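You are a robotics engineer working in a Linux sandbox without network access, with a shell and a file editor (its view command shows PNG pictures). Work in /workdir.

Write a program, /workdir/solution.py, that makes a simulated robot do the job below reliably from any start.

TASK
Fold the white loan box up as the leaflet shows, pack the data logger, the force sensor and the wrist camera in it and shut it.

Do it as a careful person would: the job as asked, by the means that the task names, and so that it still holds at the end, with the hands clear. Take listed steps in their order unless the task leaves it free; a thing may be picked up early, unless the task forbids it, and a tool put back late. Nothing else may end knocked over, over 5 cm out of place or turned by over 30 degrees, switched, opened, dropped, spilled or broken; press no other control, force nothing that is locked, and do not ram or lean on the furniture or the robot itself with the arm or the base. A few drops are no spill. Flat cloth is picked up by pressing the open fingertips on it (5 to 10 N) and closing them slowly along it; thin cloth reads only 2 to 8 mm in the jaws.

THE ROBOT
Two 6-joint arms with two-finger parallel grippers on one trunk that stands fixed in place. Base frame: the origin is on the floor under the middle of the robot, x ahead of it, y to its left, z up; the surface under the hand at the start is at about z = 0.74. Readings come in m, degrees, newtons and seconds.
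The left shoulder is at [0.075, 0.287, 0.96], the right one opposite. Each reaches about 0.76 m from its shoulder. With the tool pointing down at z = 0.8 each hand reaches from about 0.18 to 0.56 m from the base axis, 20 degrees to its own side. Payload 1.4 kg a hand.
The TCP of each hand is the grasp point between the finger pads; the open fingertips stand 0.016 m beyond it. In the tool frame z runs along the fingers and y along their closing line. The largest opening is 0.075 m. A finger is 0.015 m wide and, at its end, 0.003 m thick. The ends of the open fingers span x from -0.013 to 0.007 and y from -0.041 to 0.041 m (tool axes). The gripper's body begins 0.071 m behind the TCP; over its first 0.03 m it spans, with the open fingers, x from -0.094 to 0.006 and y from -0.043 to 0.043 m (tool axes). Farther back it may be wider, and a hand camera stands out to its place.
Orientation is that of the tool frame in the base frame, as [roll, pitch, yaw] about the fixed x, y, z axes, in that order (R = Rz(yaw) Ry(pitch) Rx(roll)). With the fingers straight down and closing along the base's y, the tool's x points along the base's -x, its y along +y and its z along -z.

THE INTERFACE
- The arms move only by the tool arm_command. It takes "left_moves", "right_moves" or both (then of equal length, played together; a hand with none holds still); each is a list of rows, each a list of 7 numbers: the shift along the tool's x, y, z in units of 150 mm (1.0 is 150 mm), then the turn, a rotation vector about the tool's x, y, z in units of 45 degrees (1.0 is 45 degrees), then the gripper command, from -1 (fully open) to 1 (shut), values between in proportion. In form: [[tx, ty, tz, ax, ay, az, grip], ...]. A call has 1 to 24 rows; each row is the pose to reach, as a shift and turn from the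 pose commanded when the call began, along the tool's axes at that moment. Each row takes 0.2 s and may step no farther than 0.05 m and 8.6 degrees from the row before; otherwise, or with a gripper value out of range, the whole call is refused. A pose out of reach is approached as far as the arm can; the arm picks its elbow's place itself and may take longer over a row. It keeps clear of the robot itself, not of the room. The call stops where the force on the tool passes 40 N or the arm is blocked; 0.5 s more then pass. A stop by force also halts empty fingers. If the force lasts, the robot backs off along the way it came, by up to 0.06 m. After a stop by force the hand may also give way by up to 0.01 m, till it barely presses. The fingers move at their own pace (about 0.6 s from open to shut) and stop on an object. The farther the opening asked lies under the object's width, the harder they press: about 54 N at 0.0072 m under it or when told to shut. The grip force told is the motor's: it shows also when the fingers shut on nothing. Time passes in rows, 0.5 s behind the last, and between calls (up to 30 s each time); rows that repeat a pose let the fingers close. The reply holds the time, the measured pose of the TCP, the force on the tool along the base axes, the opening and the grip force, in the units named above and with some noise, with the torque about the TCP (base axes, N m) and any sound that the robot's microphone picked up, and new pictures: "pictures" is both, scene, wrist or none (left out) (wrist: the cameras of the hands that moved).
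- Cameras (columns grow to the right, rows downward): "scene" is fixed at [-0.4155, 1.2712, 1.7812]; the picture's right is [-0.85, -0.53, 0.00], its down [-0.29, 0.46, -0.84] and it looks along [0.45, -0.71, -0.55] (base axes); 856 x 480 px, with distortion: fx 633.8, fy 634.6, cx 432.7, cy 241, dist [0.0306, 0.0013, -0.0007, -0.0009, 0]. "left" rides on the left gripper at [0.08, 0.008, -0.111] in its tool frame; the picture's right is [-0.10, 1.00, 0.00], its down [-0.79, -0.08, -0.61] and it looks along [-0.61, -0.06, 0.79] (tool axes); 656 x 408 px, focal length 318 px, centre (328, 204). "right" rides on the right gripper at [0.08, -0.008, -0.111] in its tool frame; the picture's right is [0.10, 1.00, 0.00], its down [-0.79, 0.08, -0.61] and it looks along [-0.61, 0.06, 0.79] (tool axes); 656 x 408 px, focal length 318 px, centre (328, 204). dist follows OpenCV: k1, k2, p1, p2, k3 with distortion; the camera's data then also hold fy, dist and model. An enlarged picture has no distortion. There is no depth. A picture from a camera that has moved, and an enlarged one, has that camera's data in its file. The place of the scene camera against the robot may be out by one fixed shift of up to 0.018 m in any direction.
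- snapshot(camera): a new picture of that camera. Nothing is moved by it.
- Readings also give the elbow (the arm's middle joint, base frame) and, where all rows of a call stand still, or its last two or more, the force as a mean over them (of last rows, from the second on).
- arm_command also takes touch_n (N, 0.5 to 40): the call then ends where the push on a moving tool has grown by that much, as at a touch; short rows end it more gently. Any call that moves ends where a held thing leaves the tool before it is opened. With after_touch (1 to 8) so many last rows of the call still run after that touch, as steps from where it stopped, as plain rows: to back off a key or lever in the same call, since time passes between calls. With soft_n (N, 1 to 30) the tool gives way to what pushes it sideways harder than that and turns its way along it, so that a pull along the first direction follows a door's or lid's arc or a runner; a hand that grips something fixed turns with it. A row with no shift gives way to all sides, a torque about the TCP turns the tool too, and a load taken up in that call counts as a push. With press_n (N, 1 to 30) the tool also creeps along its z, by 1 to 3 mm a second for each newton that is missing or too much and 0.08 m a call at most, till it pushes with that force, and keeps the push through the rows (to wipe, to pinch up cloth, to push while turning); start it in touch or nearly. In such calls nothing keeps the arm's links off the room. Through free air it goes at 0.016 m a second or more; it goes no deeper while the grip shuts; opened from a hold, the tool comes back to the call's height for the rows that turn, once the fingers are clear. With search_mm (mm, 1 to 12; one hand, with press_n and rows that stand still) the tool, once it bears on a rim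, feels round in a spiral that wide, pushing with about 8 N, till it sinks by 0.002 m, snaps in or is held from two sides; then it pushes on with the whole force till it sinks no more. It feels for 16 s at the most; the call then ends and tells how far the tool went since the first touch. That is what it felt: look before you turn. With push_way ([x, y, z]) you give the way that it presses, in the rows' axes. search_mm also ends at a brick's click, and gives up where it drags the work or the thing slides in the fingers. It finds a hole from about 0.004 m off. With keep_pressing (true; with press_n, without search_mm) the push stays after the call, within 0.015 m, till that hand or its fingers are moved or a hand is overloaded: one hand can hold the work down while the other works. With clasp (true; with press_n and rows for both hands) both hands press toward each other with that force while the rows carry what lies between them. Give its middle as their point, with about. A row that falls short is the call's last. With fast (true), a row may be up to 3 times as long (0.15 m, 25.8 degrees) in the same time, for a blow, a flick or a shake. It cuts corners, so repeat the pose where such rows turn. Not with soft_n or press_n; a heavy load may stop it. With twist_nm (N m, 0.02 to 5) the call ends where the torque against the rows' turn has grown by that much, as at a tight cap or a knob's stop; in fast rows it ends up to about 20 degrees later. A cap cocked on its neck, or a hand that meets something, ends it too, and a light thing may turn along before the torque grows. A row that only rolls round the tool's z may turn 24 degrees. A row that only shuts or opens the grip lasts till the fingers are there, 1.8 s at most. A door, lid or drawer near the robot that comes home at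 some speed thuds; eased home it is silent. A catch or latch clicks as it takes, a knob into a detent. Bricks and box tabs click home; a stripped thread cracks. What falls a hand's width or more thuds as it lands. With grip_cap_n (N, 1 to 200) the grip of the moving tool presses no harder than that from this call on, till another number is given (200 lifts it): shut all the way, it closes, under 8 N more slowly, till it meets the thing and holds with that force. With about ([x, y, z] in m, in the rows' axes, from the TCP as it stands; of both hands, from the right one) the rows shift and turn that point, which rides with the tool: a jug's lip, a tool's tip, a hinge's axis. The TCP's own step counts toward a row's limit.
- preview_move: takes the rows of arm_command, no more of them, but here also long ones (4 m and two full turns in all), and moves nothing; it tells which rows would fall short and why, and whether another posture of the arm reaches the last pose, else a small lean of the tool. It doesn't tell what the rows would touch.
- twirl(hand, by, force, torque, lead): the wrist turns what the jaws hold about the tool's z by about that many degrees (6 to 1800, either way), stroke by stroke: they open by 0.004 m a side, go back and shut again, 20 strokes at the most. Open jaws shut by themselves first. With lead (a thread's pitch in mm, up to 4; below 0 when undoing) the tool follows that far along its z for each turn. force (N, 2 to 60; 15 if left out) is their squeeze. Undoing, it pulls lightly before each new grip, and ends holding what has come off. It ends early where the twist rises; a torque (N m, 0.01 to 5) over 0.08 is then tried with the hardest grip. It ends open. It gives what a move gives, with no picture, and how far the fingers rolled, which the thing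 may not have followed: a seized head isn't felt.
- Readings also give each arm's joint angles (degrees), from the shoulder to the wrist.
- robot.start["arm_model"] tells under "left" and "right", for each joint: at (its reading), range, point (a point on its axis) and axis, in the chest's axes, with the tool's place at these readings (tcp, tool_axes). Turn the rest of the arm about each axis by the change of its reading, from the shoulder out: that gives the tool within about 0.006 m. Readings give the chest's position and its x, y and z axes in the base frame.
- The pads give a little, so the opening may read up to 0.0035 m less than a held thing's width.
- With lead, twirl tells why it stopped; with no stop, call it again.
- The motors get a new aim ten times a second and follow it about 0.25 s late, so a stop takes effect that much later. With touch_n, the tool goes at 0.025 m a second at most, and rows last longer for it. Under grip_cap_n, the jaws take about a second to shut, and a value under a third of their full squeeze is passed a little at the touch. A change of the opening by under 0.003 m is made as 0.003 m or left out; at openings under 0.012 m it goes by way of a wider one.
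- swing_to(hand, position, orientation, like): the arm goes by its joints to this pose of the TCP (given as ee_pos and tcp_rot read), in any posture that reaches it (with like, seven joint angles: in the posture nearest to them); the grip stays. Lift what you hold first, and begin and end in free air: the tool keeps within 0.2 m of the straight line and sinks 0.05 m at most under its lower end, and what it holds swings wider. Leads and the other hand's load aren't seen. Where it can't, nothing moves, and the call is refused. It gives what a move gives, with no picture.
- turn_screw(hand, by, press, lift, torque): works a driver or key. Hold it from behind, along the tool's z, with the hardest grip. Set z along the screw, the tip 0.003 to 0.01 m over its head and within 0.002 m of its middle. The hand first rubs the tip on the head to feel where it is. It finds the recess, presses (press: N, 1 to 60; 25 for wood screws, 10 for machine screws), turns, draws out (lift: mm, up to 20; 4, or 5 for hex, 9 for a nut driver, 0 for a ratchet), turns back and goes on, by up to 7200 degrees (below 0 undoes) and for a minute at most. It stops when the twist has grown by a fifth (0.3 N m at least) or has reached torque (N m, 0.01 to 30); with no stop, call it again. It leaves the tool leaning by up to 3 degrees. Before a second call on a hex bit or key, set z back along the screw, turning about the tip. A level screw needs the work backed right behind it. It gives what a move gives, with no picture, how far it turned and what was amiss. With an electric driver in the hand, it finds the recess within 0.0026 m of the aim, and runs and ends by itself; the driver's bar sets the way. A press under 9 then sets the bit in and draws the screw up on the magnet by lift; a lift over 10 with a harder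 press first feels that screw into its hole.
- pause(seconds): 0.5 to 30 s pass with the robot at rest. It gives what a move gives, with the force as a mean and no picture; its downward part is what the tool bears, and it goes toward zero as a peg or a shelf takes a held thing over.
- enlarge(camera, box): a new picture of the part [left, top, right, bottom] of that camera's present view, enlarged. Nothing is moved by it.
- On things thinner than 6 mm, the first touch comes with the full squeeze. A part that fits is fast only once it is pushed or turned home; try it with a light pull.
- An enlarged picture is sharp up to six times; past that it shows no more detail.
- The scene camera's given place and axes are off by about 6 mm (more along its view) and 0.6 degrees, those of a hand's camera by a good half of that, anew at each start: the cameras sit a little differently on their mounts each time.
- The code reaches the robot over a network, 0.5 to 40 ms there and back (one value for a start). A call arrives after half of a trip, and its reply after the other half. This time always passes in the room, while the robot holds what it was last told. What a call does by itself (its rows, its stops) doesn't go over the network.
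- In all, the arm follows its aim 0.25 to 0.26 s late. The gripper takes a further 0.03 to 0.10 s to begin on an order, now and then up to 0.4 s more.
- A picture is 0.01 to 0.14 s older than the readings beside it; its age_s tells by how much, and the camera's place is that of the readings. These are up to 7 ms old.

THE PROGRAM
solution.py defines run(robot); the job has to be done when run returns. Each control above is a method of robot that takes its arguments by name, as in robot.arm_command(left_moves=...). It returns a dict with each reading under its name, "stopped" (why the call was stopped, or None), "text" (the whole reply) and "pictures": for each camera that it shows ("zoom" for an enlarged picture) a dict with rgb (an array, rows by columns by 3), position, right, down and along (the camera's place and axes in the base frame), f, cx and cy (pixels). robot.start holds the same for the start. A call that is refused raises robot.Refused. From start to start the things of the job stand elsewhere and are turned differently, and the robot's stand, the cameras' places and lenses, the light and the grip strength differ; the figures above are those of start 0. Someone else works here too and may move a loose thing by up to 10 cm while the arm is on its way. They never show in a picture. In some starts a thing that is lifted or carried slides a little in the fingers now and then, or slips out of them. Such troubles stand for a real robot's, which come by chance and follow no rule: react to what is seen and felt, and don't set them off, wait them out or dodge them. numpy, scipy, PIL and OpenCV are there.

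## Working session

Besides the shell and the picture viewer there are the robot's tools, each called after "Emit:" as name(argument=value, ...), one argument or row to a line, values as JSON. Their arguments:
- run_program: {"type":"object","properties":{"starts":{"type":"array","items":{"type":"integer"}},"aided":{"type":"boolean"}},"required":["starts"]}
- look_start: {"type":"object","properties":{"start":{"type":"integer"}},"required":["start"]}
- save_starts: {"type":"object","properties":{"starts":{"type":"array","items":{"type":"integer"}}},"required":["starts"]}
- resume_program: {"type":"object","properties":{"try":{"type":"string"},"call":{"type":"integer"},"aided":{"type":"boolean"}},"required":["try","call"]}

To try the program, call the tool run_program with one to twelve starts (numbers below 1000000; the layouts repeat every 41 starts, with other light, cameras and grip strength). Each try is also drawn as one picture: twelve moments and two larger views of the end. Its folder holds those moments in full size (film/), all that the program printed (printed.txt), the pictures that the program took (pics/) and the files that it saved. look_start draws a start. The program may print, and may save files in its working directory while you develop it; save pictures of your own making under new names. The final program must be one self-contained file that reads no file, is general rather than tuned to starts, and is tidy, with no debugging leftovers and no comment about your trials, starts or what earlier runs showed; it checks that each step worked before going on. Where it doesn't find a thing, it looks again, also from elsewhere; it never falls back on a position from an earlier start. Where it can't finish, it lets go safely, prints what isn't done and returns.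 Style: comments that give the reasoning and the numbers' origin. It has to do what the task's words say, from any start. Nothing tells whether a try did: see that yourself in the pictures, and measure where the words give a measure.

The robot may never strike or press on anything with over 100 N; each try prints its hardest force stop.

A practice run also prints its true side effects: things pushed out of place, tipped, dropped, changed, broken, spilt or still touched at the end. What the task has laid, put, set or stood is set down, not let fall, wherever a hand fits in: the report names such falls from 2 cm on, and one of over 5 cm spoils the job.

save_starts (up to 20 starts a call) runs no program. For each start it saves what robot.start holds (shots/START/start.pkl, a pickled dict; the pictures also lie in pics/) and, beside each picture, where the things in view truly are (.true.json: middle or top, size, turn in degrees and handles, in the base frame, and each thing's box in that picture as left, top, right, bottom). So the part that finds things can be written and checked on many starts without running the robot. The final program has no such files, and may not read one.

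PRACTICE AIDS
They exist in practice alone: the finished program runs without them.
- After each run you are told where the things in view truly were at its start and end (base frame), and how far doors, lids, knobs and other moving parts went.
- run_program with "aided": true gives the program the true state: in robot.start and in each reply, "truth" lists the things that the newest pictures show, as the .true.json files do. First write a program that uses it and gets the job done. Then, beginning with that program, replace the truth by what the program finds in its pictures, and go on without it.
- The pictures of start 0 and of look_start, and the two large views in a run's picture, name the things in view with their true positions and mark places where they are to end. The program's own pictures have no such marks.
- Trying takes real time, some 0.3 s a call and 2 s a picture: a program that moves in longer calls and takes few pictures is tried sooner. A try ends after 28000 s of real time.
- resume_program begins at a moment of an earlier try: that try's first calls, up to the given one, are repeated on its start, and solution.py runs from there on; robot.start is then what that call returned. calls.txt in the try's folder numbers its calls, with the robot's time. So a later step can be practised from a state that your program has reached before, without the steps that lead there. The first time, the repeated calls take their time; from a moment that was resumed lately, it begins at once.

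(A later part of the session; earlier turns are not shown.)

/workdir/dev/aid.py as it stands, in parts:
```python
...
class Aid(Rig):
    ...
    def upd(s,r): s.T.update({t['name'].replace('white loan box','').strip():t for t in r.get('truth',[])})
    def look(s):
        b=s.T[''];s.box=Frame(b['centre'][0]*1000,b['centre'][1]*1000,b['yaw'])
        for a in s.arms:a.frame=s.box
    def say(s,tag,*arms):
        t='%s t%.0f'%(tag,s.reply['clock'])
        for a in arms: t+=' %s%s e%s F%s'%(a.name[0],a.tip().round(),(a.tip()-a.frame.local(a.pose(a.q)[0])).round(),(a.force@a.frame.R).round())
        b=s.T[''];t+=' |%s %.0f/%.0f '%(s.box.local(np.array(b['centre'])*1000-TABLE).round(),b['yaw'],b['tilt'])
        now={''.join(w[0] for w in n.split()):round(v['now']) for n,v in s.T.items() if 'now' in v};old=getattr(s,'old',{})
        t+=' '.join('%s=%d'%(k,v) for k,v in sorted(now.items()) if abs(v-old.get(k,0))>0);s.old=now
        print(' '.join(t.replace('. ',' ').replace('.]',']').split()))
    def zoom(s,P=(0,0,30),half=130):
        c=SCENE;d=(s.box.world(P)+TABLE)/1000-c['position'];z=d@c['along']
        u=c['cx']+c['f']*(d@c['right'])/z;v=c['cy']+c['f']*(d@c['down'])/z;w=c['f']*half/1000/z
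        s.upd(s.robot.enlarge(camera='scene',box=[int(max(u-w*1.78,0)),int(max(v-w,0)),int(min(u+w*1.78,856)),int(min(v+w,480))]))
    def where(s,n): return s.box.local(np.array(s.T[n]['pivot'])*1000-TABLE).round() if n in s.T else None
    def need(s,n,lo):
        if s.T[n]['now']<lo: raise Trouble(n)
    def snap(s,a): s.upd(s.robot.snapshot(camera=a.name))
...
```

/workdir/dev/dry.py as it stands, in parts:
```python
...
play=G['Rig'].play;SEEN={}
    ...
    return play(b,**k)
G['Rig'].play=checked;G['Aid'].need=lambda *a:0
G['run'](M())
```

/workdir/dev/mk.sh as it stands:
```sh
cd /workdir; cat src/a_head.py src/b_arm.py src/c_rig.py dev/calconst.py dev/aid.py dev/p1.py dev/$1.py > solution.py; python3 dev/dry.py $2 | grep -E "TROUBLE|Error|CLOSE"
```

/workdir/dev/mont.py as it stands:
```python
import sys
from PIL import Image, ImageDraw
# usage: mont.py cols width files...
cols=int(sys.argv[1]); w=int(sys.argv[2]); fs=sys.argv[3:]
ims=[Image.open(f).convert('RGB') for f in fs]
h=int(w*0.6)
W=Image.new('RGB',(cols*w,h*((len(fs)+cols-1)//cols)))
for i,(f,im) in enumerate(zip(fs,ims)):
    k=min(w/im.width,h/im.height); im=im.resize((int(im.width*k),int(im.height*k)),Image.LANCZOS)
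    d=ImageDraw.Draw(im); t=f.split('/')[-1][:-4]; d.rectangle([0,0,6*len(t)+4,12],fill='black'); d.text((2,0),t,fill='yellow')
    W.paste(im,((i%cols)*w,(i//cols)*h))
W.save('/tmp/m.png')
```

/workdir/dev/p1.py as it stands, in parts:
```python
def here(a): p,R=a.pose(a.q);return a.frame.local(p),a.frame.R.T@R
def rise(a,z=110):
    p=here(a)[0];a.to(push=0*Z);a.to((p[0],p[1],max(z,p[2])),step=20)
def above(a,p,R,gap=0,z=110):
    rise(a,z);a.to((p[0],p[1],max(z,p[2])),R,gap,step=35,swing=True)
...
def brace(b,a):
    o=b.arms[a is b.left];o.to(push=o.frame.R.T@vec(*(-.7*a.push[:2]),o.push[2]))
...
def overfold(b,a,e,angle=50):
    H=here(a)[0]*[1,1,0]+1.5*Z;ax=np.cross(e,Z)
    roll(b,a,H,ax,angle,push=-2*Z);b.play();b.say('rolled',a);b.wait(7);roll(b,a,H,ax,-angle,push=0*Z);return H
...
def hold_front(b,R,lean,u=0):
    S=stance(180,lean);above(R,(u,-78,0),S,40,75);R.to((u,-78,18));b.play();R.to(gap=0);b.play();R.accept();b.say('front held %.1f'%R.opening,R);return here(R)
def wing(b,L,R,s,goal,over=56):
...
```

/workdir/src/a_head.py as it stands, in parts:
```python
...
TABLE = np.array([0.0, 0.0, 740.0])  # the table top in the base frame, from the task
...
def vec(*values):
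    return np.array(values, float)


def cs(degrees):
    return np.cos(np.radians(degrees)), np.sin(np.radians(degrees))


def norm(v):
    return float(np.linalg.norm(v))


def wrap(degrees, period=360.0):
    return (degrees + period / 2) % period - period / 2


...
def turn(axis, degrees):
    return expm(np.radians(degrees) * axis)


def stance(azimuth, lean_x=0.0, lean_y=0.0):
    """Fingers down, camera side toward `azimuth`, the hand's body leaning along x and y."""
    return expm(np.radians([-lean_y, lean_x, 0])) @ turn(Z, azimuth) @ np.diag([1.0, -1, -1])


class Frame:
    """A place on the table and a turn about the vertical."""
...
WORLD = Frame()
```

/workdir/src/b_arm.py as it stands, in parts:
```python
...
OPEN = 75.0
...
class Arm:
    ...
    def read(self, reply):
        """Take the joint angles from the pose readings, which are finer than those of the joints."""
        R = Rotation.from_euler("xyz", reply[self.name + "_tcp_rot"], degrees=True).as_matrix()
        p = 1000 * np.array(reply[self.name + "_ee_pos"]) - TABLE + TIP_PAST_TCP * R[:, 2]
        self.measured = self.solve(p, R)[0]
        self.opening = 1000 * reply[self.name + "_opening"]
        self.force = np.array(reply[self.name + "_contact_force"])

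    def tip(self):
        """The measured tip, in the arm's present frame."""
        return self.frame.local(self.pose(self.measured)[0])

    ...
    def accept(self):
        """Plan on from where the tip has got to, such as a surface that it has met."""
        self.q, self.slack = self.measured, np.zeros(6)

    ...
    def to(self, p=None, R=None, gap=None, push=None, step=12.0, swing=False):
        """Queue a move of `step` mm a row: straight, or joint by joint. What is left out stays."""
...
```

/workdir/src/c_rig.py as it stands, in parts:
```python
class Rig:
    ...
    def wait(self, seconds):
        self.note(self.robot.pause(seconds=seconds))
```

```bash
cd /workdir && cat > dev/e19.py <<'E'
def main(b,L,R):
    L.to((60,200,110));b.play()
    def tell(t): print(t,'%.1f'%R.opening,b.reply['right_grip_force'],R.tip().round(),R.force.round(),[b.T[n]['now'] for n in('front wall','wall top','inner wall')]);return b.T['wall top']['now']>82
    above(R,(0,-78,0),stance(180),30,60);R.to((0,-78,20));b.play();R.to(gap=7);b.play();R.accept();ok=tell('held')
    for F in(10,20,30):
        if ok:break
        R.to(push=-F*Z);b.play();ok=tell('push %d'%F)
    R.accept();R.to(push=-3*Z);b.play();p=here(R)[0]
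    for t in(7,14,21):
        if ok:break
        R.to(p,stance(180,0,t));b.play();ok=tell('tilt %d'%t)
    R.to(gap=30);b.play();tell('open');R.to(p,stance(180),push=0*Z);R.to(gap=0);b.play();tell('hard');R.to(gap=60);b.play();tell('open');rise(R,80);b.play();b.say('free');b.snap(R)
E
sh dev/mk.sh e19 342,83,3
```

```text
(no output)
```

Emit:
resume_program(
  try="047_start23",
  call=146,
  aided=true,
)

```text
start 23: the program ran to its end; ended at 398 s after 17 calls; force stops 0; side effects: none; picture: runs/053_start23/film.png
truly, at the start (base frame, m): white loan box middle [0.402, 0.118, 0.741], turned 7.0 degrees; data logger middle [0.292, -0.13, 0.75], turned -66.0 degrees; white loan box inside top [0.402, 0.12, 0.743], turned 7.0 degrees; force sensor middle [0.478, -0.267, 0.75], turned 37.0 degrees; wrist camera middle [0.465, -0.187, 0.75], turned -157.0 degrees; white loan box inner wall middle [0.421, -0.042, 0.741], turned to 0.0 degrees (shut 90.0, open 0.0); white loan box left side middle [0.292, 0.105, 0.741], turned to 0.0 degrees (shut 90.0, open 0.0); white loan box wall top middle [0.418, -0.015, 0.741], turned to -0.0 degrees (shut 90.0, open 0.0); white loan box left front ear middle [0.304, -0.001, 0.741], turned to -0.0 degrees (shut 90.0, open 0.0); white loan box left back ear middle [0.28, 0.21, 0.741], turned to 0.0 degrees (shut 90.0, open 0.0); white loan box front wall middle [0.415, 0.013, 0.741], turned to -0.0 degrees (shut 90.0, open 0.0); white loan box back wall middle [0.39, 0.224, 0.741], turned to -0.0 degrees (shut 90.0, open 0.0); white loan box left lid wing middle [0.278, 0.315, 0.741], turned to 0.0 degrees (shut 90.0, open 0.0); white loan box right front ear middle [0.525, 0.024, 0.741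], turned to -0.0 degrees (shut 90.0, open 0.0); white loan box lid middle [0.378, 0.324, 0.741], turned to 0.0 degrees (shut 90.0, open 0.0); white loan box right side middle [0.513, 0.131, 0.741], turned to 0.0 degrees (shut 90.0, open 0.0)
truly, at the end (base frame, m): white loan box middle [0.334, 0.077, 0.742], turned 3.0 degrees; data logger middle [0.294, -0.268, 0.75], turned -179.0 degrees; white loan box inside top [0.334, 0.079, 0.744], turned 3.0 degrees; force sensor middle [0.478, -0.267, 0.75], turned 37.0 degrees; wrist camera middle [0.387, -0.268, 0.75], turned 180.0 degrees; white loan box wall top middle [0.339, -0.002, 0.791], turned to 78.8 degrees (shut 90.0, open 0.0); white loan box inner wall middle [0.338, 0.002, 0.768], turned to 100.2 degrees (shut 90.0, open 0.0); white loan box front wall middle [0.339, -0.005, 0.766], turned to 89.5 degrees (shut 90.0, open 0.0); white loan box right front ear middle [0.396, 0.002, 0.767], turned to 89.6 degrees (shut 90.0, open 0.0); white loan box left front ear middle [0.281, -0.005, 0.767], turned to 89.6 degrees (shut 90.0, open 0.0); white loan box right lid wing middle [0.423, 0.293, 0.744], turned to 1.3 degrees (shut 90.0, open 0.0); white loan box right side middle [0.421, 0.082, 0.767], turned to 88.9 degrees (shut 90.0, open 0.0); white loan box left side middle [0.247, 0.072, 0.767], turned to 88.8 degrees (shut 90.0, open 0.0); white loan box lid middle [0.322, 0.284, 0.744], turned to 3.5 degrees (shut 90.0, open 0.0); white loan box lid flap middle [0.317, 0.38, 0.747], turned to 0.4 degrees (shut 90.0, open 0.0); white loan box right back ear middle [0.389, 0.162, 0.768], turned to 81.9 degrees (shut 90.0, open 0.0)
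truly, parts that move: white loan box inner wall turns from 90 (shut) to 0 (open) degrees: 0 at the start, 0 to 108.5 on the way, 100.2 at the end; white loan box left side turns from 90 (shut) to 0 (open) degrees: 0 at the start, 0 to 88.8 on the way, 88.8 at the end; white loan box wall top turns from 90 (shut) to 0 (open) degrees: -0 at the start, -0 to 80.1 on the way, 78.8 at the end; white loan box left front ear turns from 90 (shut) to 0 (open) degrees: -0 at the start, -0 to 90 on the way, 89.6 at the end; white loan box left back ear turns from 90 (shut) to 0 (open) degrees: 0 at the start, 0 to 83.4 on the way, 83.4 at the end; white loan box front wall turns from 90 (shut) to 0 (open) degrees: -0 at the start, -0 to 90.5 on the way, 89.5 at the end; white loan box back wall turns from 90 (shut) to 0 (open) degrees: -0 at the start, -2.9 to 3.3 on the way, -0.8 at the end; white loan box left lid wing turns from 90 (shut) to 0 (open) degrees: 0 at the start, 0 to 0 on the way, 0 at the end
  !! ['taken']
held 8.7 36.5 [ -3. -78.  17.] [ 0. -2.  4.] [90.0, 71.7, 108.5]
push 10 8.7 36.3 [ -2. -80.  16.] [ 1.  1. 10.] [90.0, 71.7, 108.5]
push 20 8.7 36.2 [ -3. -80.  14.] [ 2.  1. 19.] [90.0, 71.7, 108.5]
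push 30 8.7 36.5 [ -4. -82.  12.] [-1.  1. 28.] [90.0, 71.9, 108.3]
tilt 7 9.0 38.2 [ -2. -70.  17.] [-0. -3.  7.] [90.5, 74.0, 106.3]
tilt 14 10.2 33.9 [ -2. -57.  18.] [-1. -4.  8.] [90.5, 78.5, 101.9]
  !! ['heard: click, click']
  SOUND heard: click, click
tilt 21 10.9 38.0 [  2. -48.  25.] [-1. -3.  8.] [90.5, 80.1, 100.4]
open 30.1 0.0 [  0. -66.   8.] [1. 2. 6.] [89.5, 79.6, 99.4]
hard 8.4 56.4 [ -5. -83.  11.] [ 2.  2. -1.] [90.0, 79.5, 101.0]
open 59.2 0.1 [ -6. -83.  10.] [ 3.  2. -2.] [89.5, 78.8, 100.2]
free t398 |[-8 -6 2] 3/1 bw=-1 fw=90 iw=100 l=4 lbe=83 lfe=90 ls=89 rbe=82 rfe=90 rlw=1 rs=89 wt=79
```

```bash
cd /workdir
cat >> dev/p1.py <<'E'
def seat(b,R):
    above(R,(0,-78,0),stance(180),30,60);R.to((0,-78,14));b.play();R.to(gap=0);b.play();R.accept();p=here(R)[0]
    R.to(p,stance(180,0,22),push=vec(0,-3,-8));b.play();b.say('tilt %.1f'%R.opening,R)
    R.to(gap=25);R.to(push=0*Z);R.to(p,stance(180));b.play();above(R,(0,-76,0),stance(260,0,-5),25,70);R.to(gap=0);b.play();R.to((0,-76,52),step=5);R.to(push=-20*Z);b.play();b.say('top pressed',R);rise(R,70);b.play();b.say('free');b.look()
def flap(b,L,R,goal,over,top=75):
    p,S=hold_front(b,R,0);L.frame=R.frame=b.box=goal;E=vec(0,-83,0);rho=25;lean=35
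    def B(t,P): return E+turn(X,t)@(P-E)+min(t,6)*Z
    for t in np.linspace(6,rho,5): R.to(B(t,p),turn(X,t)@S,step=20)
    H=vec(-35,283.9,1.5);G=stance(180);Q=turn(X,-lean);up=Q@Z;P=B(rho-2,H);above(L,P+55*up,Q@G,OPEN,P[2]+45);b.play();b.snap(L);b.say('pitched',R)
    print('flap at',b.where('lid flap'),P)
    L.to(P+Q@(0,12,16));b.play();L.to(P+16*up,gap=0);b.play();b.say('gripped %.1f'%L.opening,L)
    for t in np.linspace(rho,0,12)[1:]: Q=turn(X,-lean*t/rho);R.to(B(t,p),turn(X,t)@S,step=40);L.to(B(t,H)+20*Q@Z,Q@G,step=40)
    L.to(push=-5*Z);b.play();b.say('down',L,R);L.accept();overfold(b,L,Y,over);r=here(L)[0][2]-1.5
    for t in np.linspace(0,top,16)[1:]: Q=turn(X,t*35/top);L.to(vec(-35,81.5,1.5)+202*vec(0,*cs(t))+r*Q@Z,Q@G,step=40)
    b.play();b.say('raised',L,R);b.wait(6);L.to(gap=OPEN);b.play();L.to(here(L)[0]+(0,10,25));b.play();b.say('let go',L)
    R.to(gap=40);b.play();rise(R,80);b.play();b.say('free');b.look()
def pack(b,name,to):
    a=b.right;a.frame=WORLD;t=b.T[name];p=np.array(t['centre'])*1000-TABLE
    R=stance(215+wrap(t['yaw']-215,{'data logger':180,'wrist camera':90,'force sensor':1}[name]))
    above(a,p,R,OPEN,80);a.to((p[0],p[1],5));b.play();a.to(gap=0);b.play(grip_cap_n=25);a.frame=b.box
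    above(a,(*to,0),stance(180),0,80);b.play();b.snap(a);a.to((*to,8));b.play();b.say(name,a);a.to(gap=a.opening+10);b.play(grip_cap_n=200);rise(a,80);b.play()
E
sed -i 's/b.say(.down.,L,R);R.to(gap=40);rise(R,75);L.to(push=-5\*Z);b.play();L.accept()/b.say("down",L,R);R.to(gap=40);L.to(push=-5*Z);b.play();rise(R,75);b.play();L.accept()/' dev/p1.py
cat > dev/e18.py <<'E'
def main(b,L,R):
    L.to((60,200,110));above(L,(-100,220,0),stance(90,0,15),OPEN,190);b.play()
    seat(b,R)
    wing(b,L,R,-1,Frame(346,0,0));b.need('front wall',85)
    L.to((0,222,190));b.play()
    wing(b,L,R,1,Frame(370,-10,0));L.to((0,330,190));b.play()
    flap(b,L,R,Frame(370,30,0),15);b.zoom((0,100,60),200)
    for n,to in(('data logger',(-35,28)),('wrist camera',(-45,-30)),('force sensor',(35,-10))): pack(b,n,to)
    b.snap(R);b.zoom((0,100,60),200)
E
sh dev/mk.sh e18 342,83,3
```

```text
TROUBLE the left hand cannot reach [325. 413. 190.] [301, 432, 202]
```

```bash
cd /workdir && sed -i 's/L.to((0,330,190))/L.to((-20,290,170))/' dev/e18.py && sed -i "s/^G\['Rig'\].play=checked;/look0=G['Aid'].look\ndef look(s):\n    if not hasattr(s,'box'): look0(s)\n    for a in s.arms:a.frame=s.box\nG['Aid'].look=look\nG['Rig'].play=checked;/" dev/dry.py && sh dev/mk.sh e18 342,83,3
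```

```text
TROUBLE the left hand cannot reach [335. 177. 198.] [301, 433, 419, 202]
```

```bash
cd /workdir && for f in "370,80" "380,110" "410,60" "410,110"; do sed -i "s/flap(b,L,R,Frame([0-9,]*)/flap(b,L,R,Frame($f,0)/" dev/e18.py; echo $f; sh dev/mk.sh e18 342,83,3; done
```

```text
370,80
CLOSE shelf 103 aims 231 hands 232 joint 1 [('main', 7), ('flap', -12)]
TROUBLE the left hand cannot reach [335. 210. 202.] [301, 433, 419, 202]
380,110
TROUBLE the left hand cannot reach [345. 396. 196.] [301, 433, 414, 308, 202]
410,60
CLOSE shelf 112 aims 253 hands 255 joint 1 [('main', 7), ('flap', -12)]
TROUBLE the left hand cannot reach [375. 208. 195.] [301, 433, 419, 202]
410,110
TROUBLE the left hand cannot reach [375. 396. 196.] [301, 433, 414, 308, 202]
```

```bash
cd /workdir && sed -i 's/H=vec(-35,283.9,1.5);G=stance(180)/H=vec(-35,283.9,1.5);G=stance(180,-20)/' dev/p1.py; for f in "370,30" "380,60"; do sed -i "s/flap(b,L,R,Frame([0-9,]*)/flap(b,L,R,Frame($f,0)/" dev/e18.py; echo $f; sh dev/mk.sh e18 342,83,3; done
```

```text
370,30
CLOSE shelf 52 aims 2 hands 2 joint 5 [('main', 8), ('pack', 0)]
380,60
CLOSE shelf 52 aims 2 hands 3 joint 10 [('main', 8), ('pack', 0)]
```

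```bash
cd /workdir && python3 - <<'E'
s=open('dev/p1.py').read()
s=s.replace("L.to(here(L)[0]+(0,10,25));b.play();b.say('let go',L)","L.to(here(L)[0]+(0,0,35));b.play();b.say('let go',L);L.to((-60,330,240),stance(160,-20,25));b.play()")
open('dev/p1.py','w').write(s)
E
sh dev/mk.sh e18 342,83,3
```

```text
(no output)
```

Emit:
resume_program(
  try="047_start23",
  call=146,
  aided=true,
)

```text
start 23: the program ran to its end; ended at 388 s after 8 calls; force stops 1, the hardest at 155 N; side effects: loan box is still touched; loan box inner is still touched; picture: runs/054_start23/film.png
truly, at the start (base frame, m): white loan box middle [0.402, 0.118, 0.741], turned 7.0 degrees; data logger middle [0.292, -0.13, 0.75], turned -66.0 degrees; white loan box inside top [0.402, 0.12, 0.743], turned 7.0 degrees; force sensor middle [0.478, -0.267, 0.75], turned 37.0 degrees; wrist camera middle [0.465, -0.187, 0.75], turned -157.0 degrees; white loan box inner wall middle [0.421, -0.042, 0.741], turned to 0.0 degrees (shut 90.0, open 0.0); white loan box left side middle [0.292, 0.105, 0.741], turned to 0.0 degrees (shut 90.0, open 0.0); white loan box wall top middle [0.418, -0.015, 0.741], turned to -0.0 degrees (shut 90.0, open 0.0); white loan box left front ear middle [0.304, -0.001, 0.741], turned to -0.0 degrees (shut 90.0, open 0.0); white loan box left back ear middle [0.28, 0.21, 0.741], turned to 0.0 degrees (shut 90.0, open 0.0); white loan box front wall middle [0.415, 0.013, 0.741], turned to -0.0 degrees (shut 90.0, open 0.0); white loan box back wall middle [0.39, 0.224, 0.741], turned to -0.0 degrees (shut 90.0, open 0.0); white loan box left lid wing middle [0.278, 0.315, 0.741], turned to 0.0 degrees (shut 90.0, open 0.0);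 white loan box right front ear middle [0.525, 0.024, 0.741], turned to -0.0 degrees (shut 90.0, open 0.0); white loan box lid middle [0.378, 0.324, 0.741], turned to 0.0 degrees (shut 90.0, open 0.0); white loan box right side middle [0.513, 0.131, 0.741], turned to 0.0 degrees (shut 90.0, open 0.0)
truly, at the end (base frame, m): white loan box middle [0.35, 0.093, 0.742], turned 3.0 degrees; data logger middle [0.294, -0.268, 0.75], turned -179.0 degrees; white loan box inside top [0.35, 0.095, 0.743], turned 3.0 degrees; force sensor middle [0.478, -0.267, 0.75], turned 37.0 degrees; wrist camera middle [0.387, -0.268, 0.75], turned 180.0 degrees; white loan box front wall middle [0.355, 0.011, 0.766], turned to 89.6 degrees (shut 90.0, open 0.0); white loan box inner wall middle [0.355, 0.018, 0.768], turned to 101.2 degrees (shut 90.0, open 0.0); white loan box wall top middle [0.355, 0.015, 0.791], turned to 77.8 degrees (shut 90.0, open 0.0); white loan box left front ear middle [0.297, 0.011, 0.767], turned to 89.6 degrees (shut 90.0, open 0.0); white loan box right front ear middle [0.412, 0.018, 0.767], turned to 89.6 degrees (shut 90.0, open 0.0); white loan box left side middle [0.263, 0.088, 0.766], turned to 88.6 degrees (shut 90.0, open 0.0); white loan box right side middle [0.437, 0.098, 0.766], turned to 88.6 degrees (shut 90.0, open 0.0); white loan box left back ear middle [0.286, 0.171, 0.767], turned to 83.2 degrees (shut 90.0, open 0.0); white loan box right back ear middle [0.405, 0.178, 0.767], turned to 82.0 degrees (shut 90.0, open 0.0); white loan box back wall middle [0.344, 0.199, 0.742], turned to -0.8 degrees (shut 90.0, open 0.0); white loan box left lid wing middle [0.237, 0.297, 0.748], turned to 5.3 degrees (shut 90.0, open 0.0)
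truly, parts that move: white loan box inner wall turns from 90 (shut) to 0 (open) degrees: 0 at the start, 0 to 108.4 on the way, 101.2 at the end; white loan box left side turns from 90 (shut) to 0 (open) degrees: 0 at the start, 0 to 88.6 on the way, 88.6 at the end; white loan box wall top turns from 90 (shut) to 0 (open) degrees: -0 at the start, -0 to 78.2 on the way, 77.8 at the end; white loan box left front ear turns from 90 (shut) to 0 (open) degrees: -0 at the start, -0 to 90 on the way, 89.6 at the end; white loan box left back ear turns from 90 (shut) to 0 (open) degrees: 0 at the start, 0 to 83.4 on the way, 83.2 at the end; white loan box front wall turns from 90 (shut) to 0 (open) degrees: -0 at the start, -0 to 90.6 on the way, 89.6 at the end; white loan box back wall turns from 90 (shut) to 0 (open) degrees: -0 at the start, -2.9 to 5.7 on the way, -0.8 at the end; white loan box left lid wing turns from 90 (shut) to 0 (open) degrees: 0 at the start, 0 to 5.3 on the way, 5.3 at the end
  !! ['taken']
tilt 9.9 t387 r[ 7 -48 24] e[10 31 13] F[ 0 -3 15] |[11 28 9] 4/6 bw=6 fw=91 iw=102 lbe=83 lfe=90 llw=5 ls=89 rbe=82 rfe=90 rlw=1 rs=89 wt=78
  !! ['stopped in row 1 (right hand): the force on the tool passed its limit at 155 N (the readings are from after the stop); the commanded pose is now the measured one']
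TROUBLE stopped in row 1 (right hand): the force on the tool passed its limit at 155 N (the readings are from after the stop); the commanded pose is now the measured one [301, 429, 409, 256]
end t388 l[-102 222 191] e[-2 2 1] F[1 0 0] r[ 5 -73 8] e[0 0 0] F[1 0 2] |[ 9 10 2] 3/0 bw=-1 fw=90 iw=101
```

```bash
cd /workdir
cat > dev/e19.py <<'E'
def main(b,L,R):
    L.to((60,200,110));b.play()
    def tell(t): print(t,'%.1f'%R.opening,b.reply['right_grip_force'],R.tip().round(),R.force.round(),[b.T[n]['now'] for n in('front wall','wall top','inner wall')]);return b.T['wall top']['now']>85
    above(R,(-55,-78,0),stance(180),30,60);R.to((-55,-78,24));b.play();R.to(gap=9);b.play();R.accept();ok=tell('held')
    R.to(here(R)[0]+8*Z,stance(180,24));b.play();tell('leaned');R.accept()
    for F in(3,6,9,12,16,20,26):
        if ok:break
        R.to(push=-F*Z);b.play();ok=tell('push %d'%F);R.accept()
    b.snap(R);b.zoom((0,-80,50),90)
    R.to(push=0*Z);b.play();R.to(gap=40);b.play();tell('open');rise(R,80);b.play();b.say('free')
E
sh dev/mk.sh e19 342,83,3
```

```text
(no output)
```

Emit:
resume_program(
  try="047_start23",
  call=146,
  aided=true,
)

```text
start 23: the program ran to its end; ended at 396 s after 18 calls; force stops 0; side effects: none; picture: runs/055_start23/film.png
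truly, at the start (base frame, m): white loan box middle [0.402, 0.118, 0.741], turned 7.0 degrees; data logger middle [0.292, -0.13, 0.75], turned -66.0 degrees; white loan box inside top [0.402, 0.12, 0.743], turned 7.0 degrees; force sensor middle [0.478, -0.267, 0.75], turned 37.0 degrees; wrist camera middle [0.465, -0.187, 0.75], turned -157.0 degrees; white loan box inner wall middle [0.421, -0.042, 0.741], turned to 0.0 degrees (shut 90.0, open 0.0); white loan box left side middle [0.292, 0.105, 0.741], turned to 0.0 degrees (shut 90.0, open 0.0); white loan box wall top middle [0.418, -0.015, 0.741], turned to -0.0 degrees (shut 90.0, open 0.0); white loan box left front ear middle [0.304, -0.001, 0.741], turned to -0.0 degrees (shut 90.0, open 0.0); white loan box left back ear middle [0.28, 0.21, 0.741], turned to 0.0 degrees (shut 90.0, open 0.0); white loan box front wall middle [0.415, 0.013, 0.741], turned to -0.0 degrees (shut 90.0, open 0.0); white loan box back wall middle [0.39, 0.224, 0.741], turned to -0.0 degrees (shut 90.0, open 0.0); white loan box left lid wing middle [0.278, 0.315, 0.741], turned to 0.0 degrees (shut 90.0, open 0.0); white loan box right front ear middle [0.525, 0.024, 0.741], turned to -0.0 degrees (shut 90.0, open 0.0); white loan box lid middle [0.378, 0.324, 0.741], turned to 0.0 degrees (shut 90.0, open 0.0); white loan box right side middle [0.513, 0.131, 0.741], turned to 0.0 degrees (shut 90.0, open 0.0)
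truly, at the end (base frame, m): white loan box middle [0.352, 0.085, 0.743], turned 4.0 degrees; data logger middle [0.294, -0.268, 0.75], turned -179.0 degrees; white loan box inside top [0.352, 0.087, 0.744], turned 4.0 degrees; force sensor middle [0.478, -0.267, 0.75], turned 37.0 degrees; wrist camera middle [0.387, -0.268, 0.75], turned 180.0 degrees; white loan box left front ear middle [0.297, 0.0, 0.769], turned to 84.7 degrees (shut 90.0, open 0.0); white loan box inner wall middle [0.357, -0.001, 0.794], turned to 63.6 degrees (shut 90.0, open 0.0); white loan box wall top middle [0.359, -0.025, 0.784], turned to 47.8 degrees (shut 90.0, open 0.0); white loan box front wall middle [0.358, -0.011, 0.761], turned to 54.1 degrees (shut 90.0, open 0.0); white loan box left side middle [0.263, 0.079, 0.767], turned to 83.3 degrees (shut 90.0, open 0.0); white loan box lid middle [0.339, 0.292, 0.744], turned to 4.4 degrees (shut 90.0, open 0.0); white loan box right lid wing middle [0.439, 0.302, 0.745], turned to 1.3 degrees (shut 90.0, open 0.0); white loan box right front ear middle [0.417, 0.008, 0.769], turned to 84.5 degrees (shut 90.0, open 0.0); white loan box right back ear middle [0.409, 0.171, 0.771], turned to 81.9 degrees (shut 90.0, open 0.0); white loan box lid flap middle [0.333, 0.388, 0.748], turned to 0.4 degrees (shut 90.0, open 0.0); white loan box back wall middle [0.345, 0.191, 0.743], turned to -3.1 degrees (shut 90.0, open 0.0)
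truly, parts that move: white loan box inner wall turns from 90 (shut) to 0 (open) degrees: 0 at the start, 0 to 109 on the way, 63.6 at the end; white loan box left side turns from 90 (shut) to 0 (open) degrees: 0 at the start, 0 to 88.3 on the way, 83.3 at the end; white loan box wall top turns from 90 (shut) to 0 (open) degrees: -0 at the start, -0 to 70.1 on the way, 47.8 at the end; white loan box left front ear turns from 90 (shut) to 0 (open) degrees: -0 at the start, -0 to 89.6 on the way, 84.7 at the end; white loan box left back ear turns from 90 (shut) to 0 (open) degrees: 0 at the start, 0 to 83.4 on the way, 83.3 at the end; white loan box front wall turns from 90 (shut) to 0 (open) degrees: -0 at the start, -0 to 89.9 on the way, 54.1 at the end; white loan box back wall turns from 90 (shut) to 0 (open) degrees: -0 at the start, -3.2 to -0 on the way, -3.1 at the end; white loan box left lid wing turns from 90 (shut) to 0 (open) degrees: 0 at the start, 0 to 0 on the way, 0 at the end
  !! ['taken']
held 9.9 6.8 [-59. -77.  23.] [-0. -1.  2.] [89.8, 69.6, 108.6]
leaned 9.9 6.8 [-52. -73.  25.] [-3. -2.  1.] [89.8, 69.6, 108.6]
push 3 9.9 5.7 [-52. -73.  25.] [ 0. -0.  1.] [89.8, 69.5, 108.7]
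push 6 9.9 6.1 [-51. -73.  24.] [2. 0. 5.] [89.8, 69.5, 108.7]
push 9 9.9 6.0 [-51. -73.  23.] [-1. -1.  7.] [89.8, 69.6, 108.7]
push 12 10.2 7.0 [-51. -72.  22.] [ 0.  0. 11.] [89.8, 69.6, 108.7]
push 16 10.2 8.2 [-50. -73.  18.] [-1.  1. 12.] [89.8, 69.6, 108.7]
push 20 10.2 8.5 [-49. -74.   8.] [-2.  0. 15.] [89.8, 69.6, 108.8]
push 26 10.2 8.3 [-48. -74.   5.] [-4.  0. 23.] [89.8, 69.6, 108.8]
open 40.0 0.3 [-49. -73.  10.] [-1.  0.  3.] [88.4, 70.1, 90.0]
free t396 |[10 1 3] 4/1 bw=-3 fw=56 iw=64 l=4 lbe=83 lfe=85 ls=84 rbe=82 rfe=85 rlw=1 rs=88 wt=48
```

```bash
cd /workdir && python3 - <<'E'
s=open('dev/p1.py').read()
i=s.index('def seat(');j=s.index('def flap(')
s=s[:i]+'''def seat(b,R):
    above(R,(0,-78,0),stance(180),30,60);R.to((0,-78,18));b.play();R.to(gap=7);b.play();R.accept();p=here(R)[0]
    R.to(p-18*Y,stance(180,0,18),push=-7*Z);b.play();b.say('tilt %.1f'%R.opening,R)
    R.to(push=0*Z);b.play();b.say('unload',R);R.to(gap=25);b.play();b.say('open',R);R.to(p+5*Z,stance(180),50);above(R,(0,-76,0),stance(260,0,-5),50,70);R.to(gap=0);b.play();b.look()
    R.to((0,-76,70));R.to((0,-76,52),step=4);R.to(push=-10*Z);b.play();b.say('top pressed',R);R.to(push=-22*Z);b.play();b.say('top pressed',R);rise(R,70);b.play();b.say('free');b.look()
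'''+s[j:]
open('dev/p1.py','w').write(s)
E
sed -i 's/R.to(gap=40);L.to(push=-5\*Z);b.play();rise/R.to(gap=40);L.to(push=-4*Z);b.play();rise/' dev/p1.py; sh dev/mk.sh e18 342,83,3
```

```text
(no output)
```

Emit:
resume_program(
  try="047_start23",
  call=146,
  aided=true,
)

```text
start 23: the program ran to its end; ended at 551 s after 80 calls; force stops 0; side effects: none; picture: runs/056_start23/film.png
truly, at the start (base frame, m): white loan box middle [0.402, 0.118, 0.741], turned 7.0 degrees; data logger middle [0.292, -0.13, 0.75], turned -66.0 degrees; white loan box inside top [0.402, 0.12, 0.743], turned 7.0 degrees; force sensor middle [0.478, -0.267, 0.75], turned 37.0 degrees; wrist camera middle [0.465, -0.187, 0.75], turned -157.0 degrees; white loan box inner wall middle [0.421, -0.042, 0.741], turned to 0.0 degrees (shut 90.0, open 0.0); white loan box left side middle [0.292, 0.105, 0.741], turned to 0.0 degrees (shut 90.0, open 0.0); white loan box wall top middle [0.418, -0.015, 0.741], turned to -0.0 degrees (shut 90.0, open 0.0); white loan box left front ear middle [0.304, -0.001, 0.741], turned to -0.0 degrees (shut 90.0, open 0.0); white loan box left back ear middle [0.28, 0.21, 0.741], turned to 0.0 degrees (shut 90.0, open 0.0); white loan box front wall middle [0.415, 0.013, 0.741], turned to -0.0 degrees (shut 90.0, open 0.0); white loan box back wall middle [0.39, 0.224, 0.741], turned to -0.0 degrees (shut 90.0, open 0.0); white loan box left lid wing middle [0.278, 0.315, 0.741], turned to 0.0 degrees (shut 90.0, open 0.0); white loan box right front ear middle [0.525, 0.024, 0.741], turned to -0.0 degrees (shut 90.0, open 0.0); white loan box lid middle [0.378, 0.324, 0.741], turned to 0.0 degrees (shut 90.0, open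 0.0); white loan box right side middle [0.513, 0.131, 0.741], turned to 0.0 degrees (shut 90.0, open 0.0)
truly, at the end (base frame, m): white loan box middle [0.378, 0.057, 0.741], turned 0.0 degrees; data logger middle [0.332, 0.083, 0.753], turned -179.0 degrees; white loan box inside top [0.378, 0.058, 0.743], turned 0.0 degrees; force sensor middle [0.408, 0.044, 0.753], turned 3.0 degrees; wrist camera middle [0.328, 0.025, 0.753], turned -179.0 degrees; white loan box wall top middle [0.378, -0.022, 0.791], turned to 80.5 degrees (shut 90.0, open 0.0); white loan box right side middle [0.465, 0.057, 0.766], turned to 88.9 degrees (shut 90.0, open 0.0); white loan box inner wall middle [0.378, -0.018, 0.767], turned to 98.6 degrees (shut 90.0, open 0.0); white loan box right front ear middle [0.436, -0.021, 0.767], turned to 89.6 degrees (shut 90.0, open 0.0); white loan box front wall middle [0.378, -0.025, 0.766], turned to 89.5 degrees (shut 90.0, open 0.0); white loan box right back ear middle [0.437, 0.139, 0.767], turned to 82.3 degrees (shut 90.0, open 0.0); white loan box left side middle [0.291, 0.056, 0.766], turned to 88.9 degrees (shut 90.0, open 0.0); white loan box left back ear middle [0.317, 0.137, 0.766], turned to 83.6 degrees (shut 90.0, open 0.0); white loan box back wall middle [0.377, 0.162, 0.749], turned to 16.7 degrees (shut 90.0, open 0.0); white loan box lid flap middle [0.376, 0.332, 0.833], turned to 52.8 degrees (shut 90.0, open 0.0); white loan box right lid wing middle [0.46, 0.253, 0.803], turned to 85.7 degrees (shut 90.0, open 0.0)
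truly, parts that move: white loan box inner wall turns from 90 (shut) to 0 (open) degrees: 0 at the start, 0 to 108.4 on the way, 98.6 at the end; white loan box left side turns from 90 (shut) to 0 (open) degrees: 0 at the start, 0 to 89 on the way, 88.9 at the end; white loan box wall top turns from 90 (shut) to 0 (open) degrees: -0 at the start, -0 to 84.5 on the way, 80.5 at the end; white loan box left front ear turns from 90 (shut) to 0 (open) degrees: -0 at the start, -0 to 90 on the way, 89.6 at the end; white loan box left back ear turns from 90 (shut) to 0 (open) degrees: 0 at the start, 0 to 86.5 on the way, 83.6 at the end; white loan box front wall turns from 90 (shut) to 0 (open) degrees: -0 at the start, -0 to 90.5 on the way, 89.5 at the end; white loan box back wall turns from 90 (shut) to 0 (open) degrees: -0 at the start, -4.5 to 16.7 on the way, 16.7 at the end; white loan box left lid wing turns from 90 (shut) to 0 (open) degrees: 0 at the start, 0 to 145.3 on the way, 85.5 at the end
]
  !! ['heard: click, click']
  SOUND heard: click, click
tilt 11.2 t388 r[ 2 -64 16] e[ 5 32 0] F[-1 -4 9] |[ 6 14 2] 4/1 bw=1 fw=90 iw=101 lbe=83 lfe=90 llw=5 ls=89 rbe=82 rfe=90 rlw=1 rs=89 wt=80
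unload t388 r[ 1 -65 19] e[ 3 31 4] F[-0 0 6] |[ 5 14 4] 3/2 bw=2
open t389 r[ 1 -89 17] e[4 7 2] F[0 0 1] |[ 5 -6 3] 3/1 bw=-3 iw=100 wt=79
top pressed t397 r[ -2 -77 50] e[-2 -1 -2] F[-0 -1 13] |[0 0 2] 3/1
top pressed t399 r[ -5 -77 46] e[-5 -1 -6] F[ 1 1 24] |[0 0 2] 3/1 iw=95 wt=84
free t401 |[0 0 2] 3/1 fw=89
front held 8.7 t406 r[ -2 -80 15] e[0 0 0] F[ 1 -0 3] |[-0 -4 2] 3/1 bw=-2 fw=90 iw=96
rolled t409 r[ 35 -81 95] e[ 7 -1 -5] F[-4 -2 -0] |[27 -4 82] 0/38 bw=-4 iw=97 l=4
wing at [-41. 203. 127.] [-41.9 222.  131.6]
gripped 2.2 t411 l[-44 221 148] e[ 2 -1 1] F[-3 -1 -0] |[ 24 -10 84] -1/39 bw=-3 l=3 llw=35
down t414 l[-84 225 22] e[-2 3 1] F[-2 -0 5] r[ -3 -82 16] e[-2 -2 1] F[ 1 -1 2] |[-1 -6 2] 0/0 bw=-1 l=1 llw=90
rolled t419 l[-65 225 15] e[ 3 -0 3] F[-0 0 4] |[-1 -5 2] 0/1 bw=-3 fw=89 iw=96 l=2 llw=145 wt=83
back t430 |[-12 -2 3] 0/1 bw=-4 fw=90 l=3 llw=86
front held 8.7 t437 r[ -3 -77 15] e[0 0 0] F[-1 0 3] |[0 0 3] 0/1 iw=98
rolled t440 r[ 2 -81 78] e[-11 -4 -9] F[ 2 1 -1] |[15 -4 71] 1/52 bw=-3 l=4
wing at [ 62. 205. 134.] [ 73.3 222.  139.8]
gripped 2.2 t442 l[ 73 220 156] e[-0 -2 0] F[3 1 0] |[22 -5 74] 2/53 bw=-4 l=3 rlw=36
down t445 l[ 78 225 23] e[-4 3 2] F[-1 2 6] r[ -2 -78 16] e[ 1 -1 1] F[-3 -2 2] |[-1 0 3] 1/1 bw=-3 l=2 rlw=88
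rolled t450 l[ 64 225 18] e[ 3 -0 4] F[0 1 4] |[ 5 -1 3] 0/1 bw=-4 iw=97 l=3 rlw=145 wt=82
back t462 |[17 -4 3] 2/1 l=4 rlw=86
front held 8.7 t468 r[ -3 -78 16] e[0 0 0] F[ 0 -0 4] |[-0 -1 3] 2/1 iw=99
pitched t472 r[ -3 -90 18] e[-1 -5 -4] F[ 3 1 -3] |[ -2 -14 35] 0/23 wt=81
flap at [ -4. 249. 141.] [-35.  254.1 150.7]
gripped 1.9 t475 l[-36 262 165] e[-1 -1 1] F[2 2 0] |[ -1 -14 35] 1/23 l=6 lf=30
down t478 l[-36 279 29] e[-1 -5 8] F[-4 1 22] r[ -4 -82 16] e[-2 -4 0] F[-2 -3 0] |[-1 -6 3] 0/1 l=2 lf=87
rolled t479 l[-36 271 29] e[ 0 -1 1] F[-1 0 6] |[-1 -6 2] 0/1 lf=102 wt=82
raised t491 l[-33 120 215] e[ 2 1 -4] F[-1 2 -2] r[ -5 -80 16] e[-3 -2 0] F[-4 -2 1] |[-2 -4 2] 0/1 l=27 lbe=86 lf=45
let go t500 l[-32 118 253] e[ 3 0 -1] F[ 0 0 -2] |[-2 -3 2] 0/0 bw=17 l=5 lbe=84 lf=46
free t506 |[-2 -3 1] 0/0 lf=53 wt=80
data logger t518 r[-42 28 6] e[-7 0 -2] F[ 0 -0 3] |[0 0 1] 0/0 l=6
wrist camera t534 r[-49 -30 6] e[-4 -0 -2] F[ 0 -1 3] |[0 0 1] 0/0
force sensor t548 r[ 29 -10 5] e[-6 0 -3] F[0 0 3] |[0 0 1] 0/0
```

```bash
cd /workdir && d=runs/056_start23; python3 dev/mont.py 2 640 $(ls $d/pics/*.png | tail -2); tail -2 $d/calls.txt
```

```text
225 550.8 s snapshot
226 550.9 s enlarge
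```

View /tmp/m.png

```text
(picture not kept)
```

```bash
cd /workdir && cat > dev/e20.py <<'E'
def main(b,L,R):
    def tell(t,*a):
        b.upd(b.robot.snapshot(camera='right'));b.zoom((0,30,70),130);b.say(t,*a)
    above(R,(0,-68,0),stance(180,0,-50),0,80);R.to((0,-68,50),step=4);R.to(push=-10*Z)
    def U(T,s): return vec(81.5,1.5)+49.2*vec(*cs(min(90,T*.77)))+s*vec(*cs(T))+3*vec(*cs(T-90))
    def go(T,s,g,lam,F=2.5): L.to(vec(0,*(U(T,s)+g/2*vec(*cs(-lam)))),stance(180,0,lam),g,F*vec(0,*cs(T+90)),step=14)
    def two(T,F=3): d=vec(85,36)-U(T,58);go(T,58,min(norm(d),75),np.degrees(np.arctan2(-d[1],d[0])),F)
    L.to((0,330,120),stance(180,0,58),0);L.to((0,310,15));L.to((0,255,15));b.play();b.say('under',L,R)
    for T in range(20,121,5):
        go(T,np.interp(T,(55,110),(125,58)),np.interp(T,(80,120),(0,75)),58,np.interp(T,(20,110),(.5,3)))
        if T in(60,90,120):brace(b,L);b.play();tell('T%d'%T,L)
    for T in range(130,156,5):
        two(T)
        if T in(135,145,155):b.play();tell('T%d'%T,L)
E
sh dev/mk.sh e20 378,57,0
```

```text
TROUBLE the left hand cannot reach [378. 387. 120.] [301, 435, 202]
```

```bash
cd /workdir && sed -i 's/stance(180,0,lam)/turn(X,-lam)@stance(180,np.interp(T,(20,120),(-28,-10)))/; s/L.to((0,330,120),stance(180,0,58),0)/L.to((0,320,110),turn(X,-58)@stance(180,-32),0)/' dev/e20.py; sh dev/mk.sh e20 378,57,0
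```

```text
(no output)
```

Emit:
resume_program(
  try="056_start23",
  call=226,
  aided=true,
)

```text
start 23: the program ran to its end; ended at 571 s after 22 calls; force stops 0; side effects: loan box lid is still touched; loan box roll is still touched; picture: runs/057_start23/film.png
truly, at the start (base frame, m): white loan box middle [0.402, 0.118, 0.741], turned 7.0 degrees; data logger middle [0.292, -0.13, 0.75], turned -66.0 degrees; white loan box inside top [0.402, 0.12, 0.743], turned 7.0 degrees; force sensor middle [0.478, -0.267, 0.75], turned 37.0 degrees; wrist camera middle [0.465, -0.187, 0.75], turned -157.0 degrees; white loan box inner wall middle [0.421, -0.042, 0.741], turned to 0.0 degrees (shut 90.0, open 0.0); white loan box left side middle [0.292, 0.105, 0.741], turned to 0.0 degrees (shut 90.0, open 0.0); white loan box wall top middle [0.418, -0.015, 0.741], turned to -0.0 degrees (shut 90.0, open 0.0); white loan box left front ear middle [0.304, -0.001, 0.741], turned to -0.0 degrees (shut 90.0, open 0.0); white loan box left back ear middle [0.28, 0.21, 0.741], turned to 0.0 degrees (shut 90.0, open 0.0); white loan box front wall middle [0.415, 0.013, 0.741], turned to -0.0 degrees (shut 90.0, open 0.0); white loan box back wall middle [0.39, 0.224, 0.741], turned to -0.0 degrees (shut 90.0, open 0.0); white loan box left lid wing middle [0.278, 0.315, 0.741], turned to 0.0 degrees (shut 90.0, open 0.0); white loan box right front ear middle [0.525, 0.024, 0.741], turned to -0.0 degrees (shut 90.0, open 0.0); white loan box lid middle [0.378, 0.324, 0.741], turned to 0.0 degrees (shut 90.0, open 0.0); white loan box right side middle [0.513, 0.131, 0.741], turned to 0.0 degrees (shut 90.0, open 0.0)
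truly, at the end (base frame, m): white loan box middle [0.378, 0.056, 0.741], turned 0.0 degrees; data logger middle [0.332, 0.083, 0.753], turned -179.0 degrees; white loan box inside top [0.378, 0.058, 0.743], turned 0.0 degrees; force sensor middle [0.408, 0.044, 0.753], turned 3.0 degrees; wrist camera middle [0.328, 0.025, 0.753], turned -179.0 degrees; white loan box wall top middle [0.378, -0.022, 0.791], turned to 80.5 degrees (shut 90.0, open 0.0); white loan box inner wall middle [0.378, -0.018, 0.767], turned to 98.6 degrees (shut 90.0, open 0.0); white loan box front wall middle [0.378, -0.025, 0.766], turned to 90.1 degrees (shut 90.0, open 0.0); white loan box back wall middle [0.377, 0.138, 0.766], turned to 90.5 degrees (shut 90.0, open 0.0); white loan box lid flap middle [0.378, -0.017, 0.851], turned to 52.8 degrees (shut 90.0, open 0.0); white loan box lid middle [0.378, 0.069, 0.825], turned to 62.7 degrees (shut 90.0, open 0.0); white loan box right front ear middle [0.436, -0.021, 0.767], turned to 90.1 degrees (shut 90.0, open 0.0); white loan box left front ear middle [0.32, -0.022, 0.767], turned to 89.7 degrees (shut 90.0, open 0.0); white loan box left back ear middle [0.318, 0.134, 0.766], turned to 90.0 degrees (shut 90.0, open 0.0); white loan box right back ear middle [0.437, 0.135, 0.767], turned to 90.0 degrees (shut 90.0, open 0.0); white loan box left lid wing middle [0.295, 0.057, 0.81], turned to 86.9 degrees (shut 90.0, open 0.0)
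truly, parts that move: white loan box inner wall turns from 90 (shut) to 0 (open) degrees: 0 at the start, 0 to 108.4 on the way, 98.6 at the end; white loan box left side turns from 90 (shut) to 0 (open) degrees: 0 at the start, 0 to 89 on the way, 88.9 at the end; white loan box wall top turns from 90 (shut) to 0 (open) degrees: -0 at the start, -0 to 84.5 on the way, 80.5 at the end; white loan box left front ear turns from 90 (shut) to 0 (open) degrees: -0 at the start, -0 to 90 on the way, 89.7 at the end; white loan box left back ear turns from 90 (shut) to 0 (open) degrees: 0 at the start, 0 to 90.1 on the way, 90 at the end; white loan box front wall turns from 90 (shut) to 0 (open) degrees: -0 at the start, -0 to 90.5 on the way, 90.1 at the end; white loan box back wall turns from 90 (shut) to 0 (open) degrees: -0 at the start, -4.3 to 90.5 on the way, 90.5 at the end; white loan box left lid wing turns from 90 (shut) to 0 (open) degrees: 0 at the start, 0 to 145.3 on the way, 86.9 at the end
  !! ['2.37 times; it has an f, cx and cy of its own']
under t559 l[ -4 253 13] e[-4 -2 -2] F[ 1 2 -2] r[ -1 -70 47] e[-1 -2 -3] F[ 1 -1 12] |[0 0 1] 0/0 bw=17 fw=90 iw=99 l=6 lbe=84 lf=53 lfe=90 llw=86 ls=89 rbe=82 rfe=90 rlw=86 rs=89 wt=80
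T60 t563 l[ -2 175 142] e[-2 -3 4] F[ 2 2 -1] |[0 0 1] 0/0 l=17
T90 t565 l[ -5 103 123] e[-5 -4 1] F[0 1 1] |[0 0 1] 0/0 bw=69 l=22
T120 t567 l[-6 71 72] e[-6 -4 1] F[-2 1 3] |[0 0 1] 0/0 bw=90 l=28 lbe=90 rbe=90
T135 t568 l[-5 61 65] e[-5 -3 0] F[-1 2 1] |[ 0 -1 1] 0/0 l=42
T145 t569 l[-5 58 61] e[-5 -3 -1] F[-2 2 1] |[ 0 -1 1] 0/0 l=52 llw=87
T155 t571 l[-4 56 55] e[-4 -2 -2] F[-1 1 0] |[ 0 -1 1] 0/0 l=63
```

```bash
cd /workdir && python3 - <<'E'
s=open('dev/e20.py').read()
s=s.replace("if T in(60,90,120):brace(b,L);b.play();tell('T%d'%T,L)","if T in(60,90,120):brace(b,L);b.play()")
s=s[:s.index("    for T in range(130,156,5)")]+'''    for T in range(130,151,5): two(T)
    b.play();tell('T150',L)
    R.to(push=0*Z);R.to((0,-72,58));R.to((0,-125,62));R.to((0,-125,125));b.play()
    def P(T,f,out=2,r=22): return vec(0,*(vec(81.5,50.7)+153.3*vec(*cs(T))+r*vec(*cs(T+f))+out*vec(*cs(T+f-90))))
    f0=b.T.get('lid flap',{'now':53})['now'];R.to(P(148,f0,20));R.to(P(148,f0),step=5);b.play();tell('at flap',R)
    for f in np.linspace(f0,110,7): T=148+7*(f-f0)/(110-f0);R.to(P(T,f),push=-4*vec(0,*cs(T)),step=5)
    b.play();tell('folded',R,L)
    for T in(158,161,164,167): R.to(P(T,110-(T-155)*.6),step=20);two(T)
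    b.play();tell('entered',R,L)
    two(172,5);R.to(push=0*Z);R.to(here(R)[0]+(0,-20,5));b.play();tell('off',R,L)
    for T in(176,180):two(T,6)
    b.play();tell('down',L)
    R.to((0,-100,90));R.to((0,-58,85),stance(180,0,-35));R.to((0,-58,54),step=4);R.to(push=-6*Z);b.play();tell('pressed',R);R.to(push=-18*Z);b.play();b.say('pressed',R);b.wait(8)
    L.to(push=0*Z);L.to(here(L)[0]+(0,15,10));L.to(here(L)[0]+(0,80,60));b.play();rise(R,110);b.play();tell('free');b.wait(10);tell('later');b.wait(30);tell('later')
'''
open('dev/e20.py','w').write(s)
E
sh dev/mk.sh e20 378,57,0
```

```text
(no output)
```

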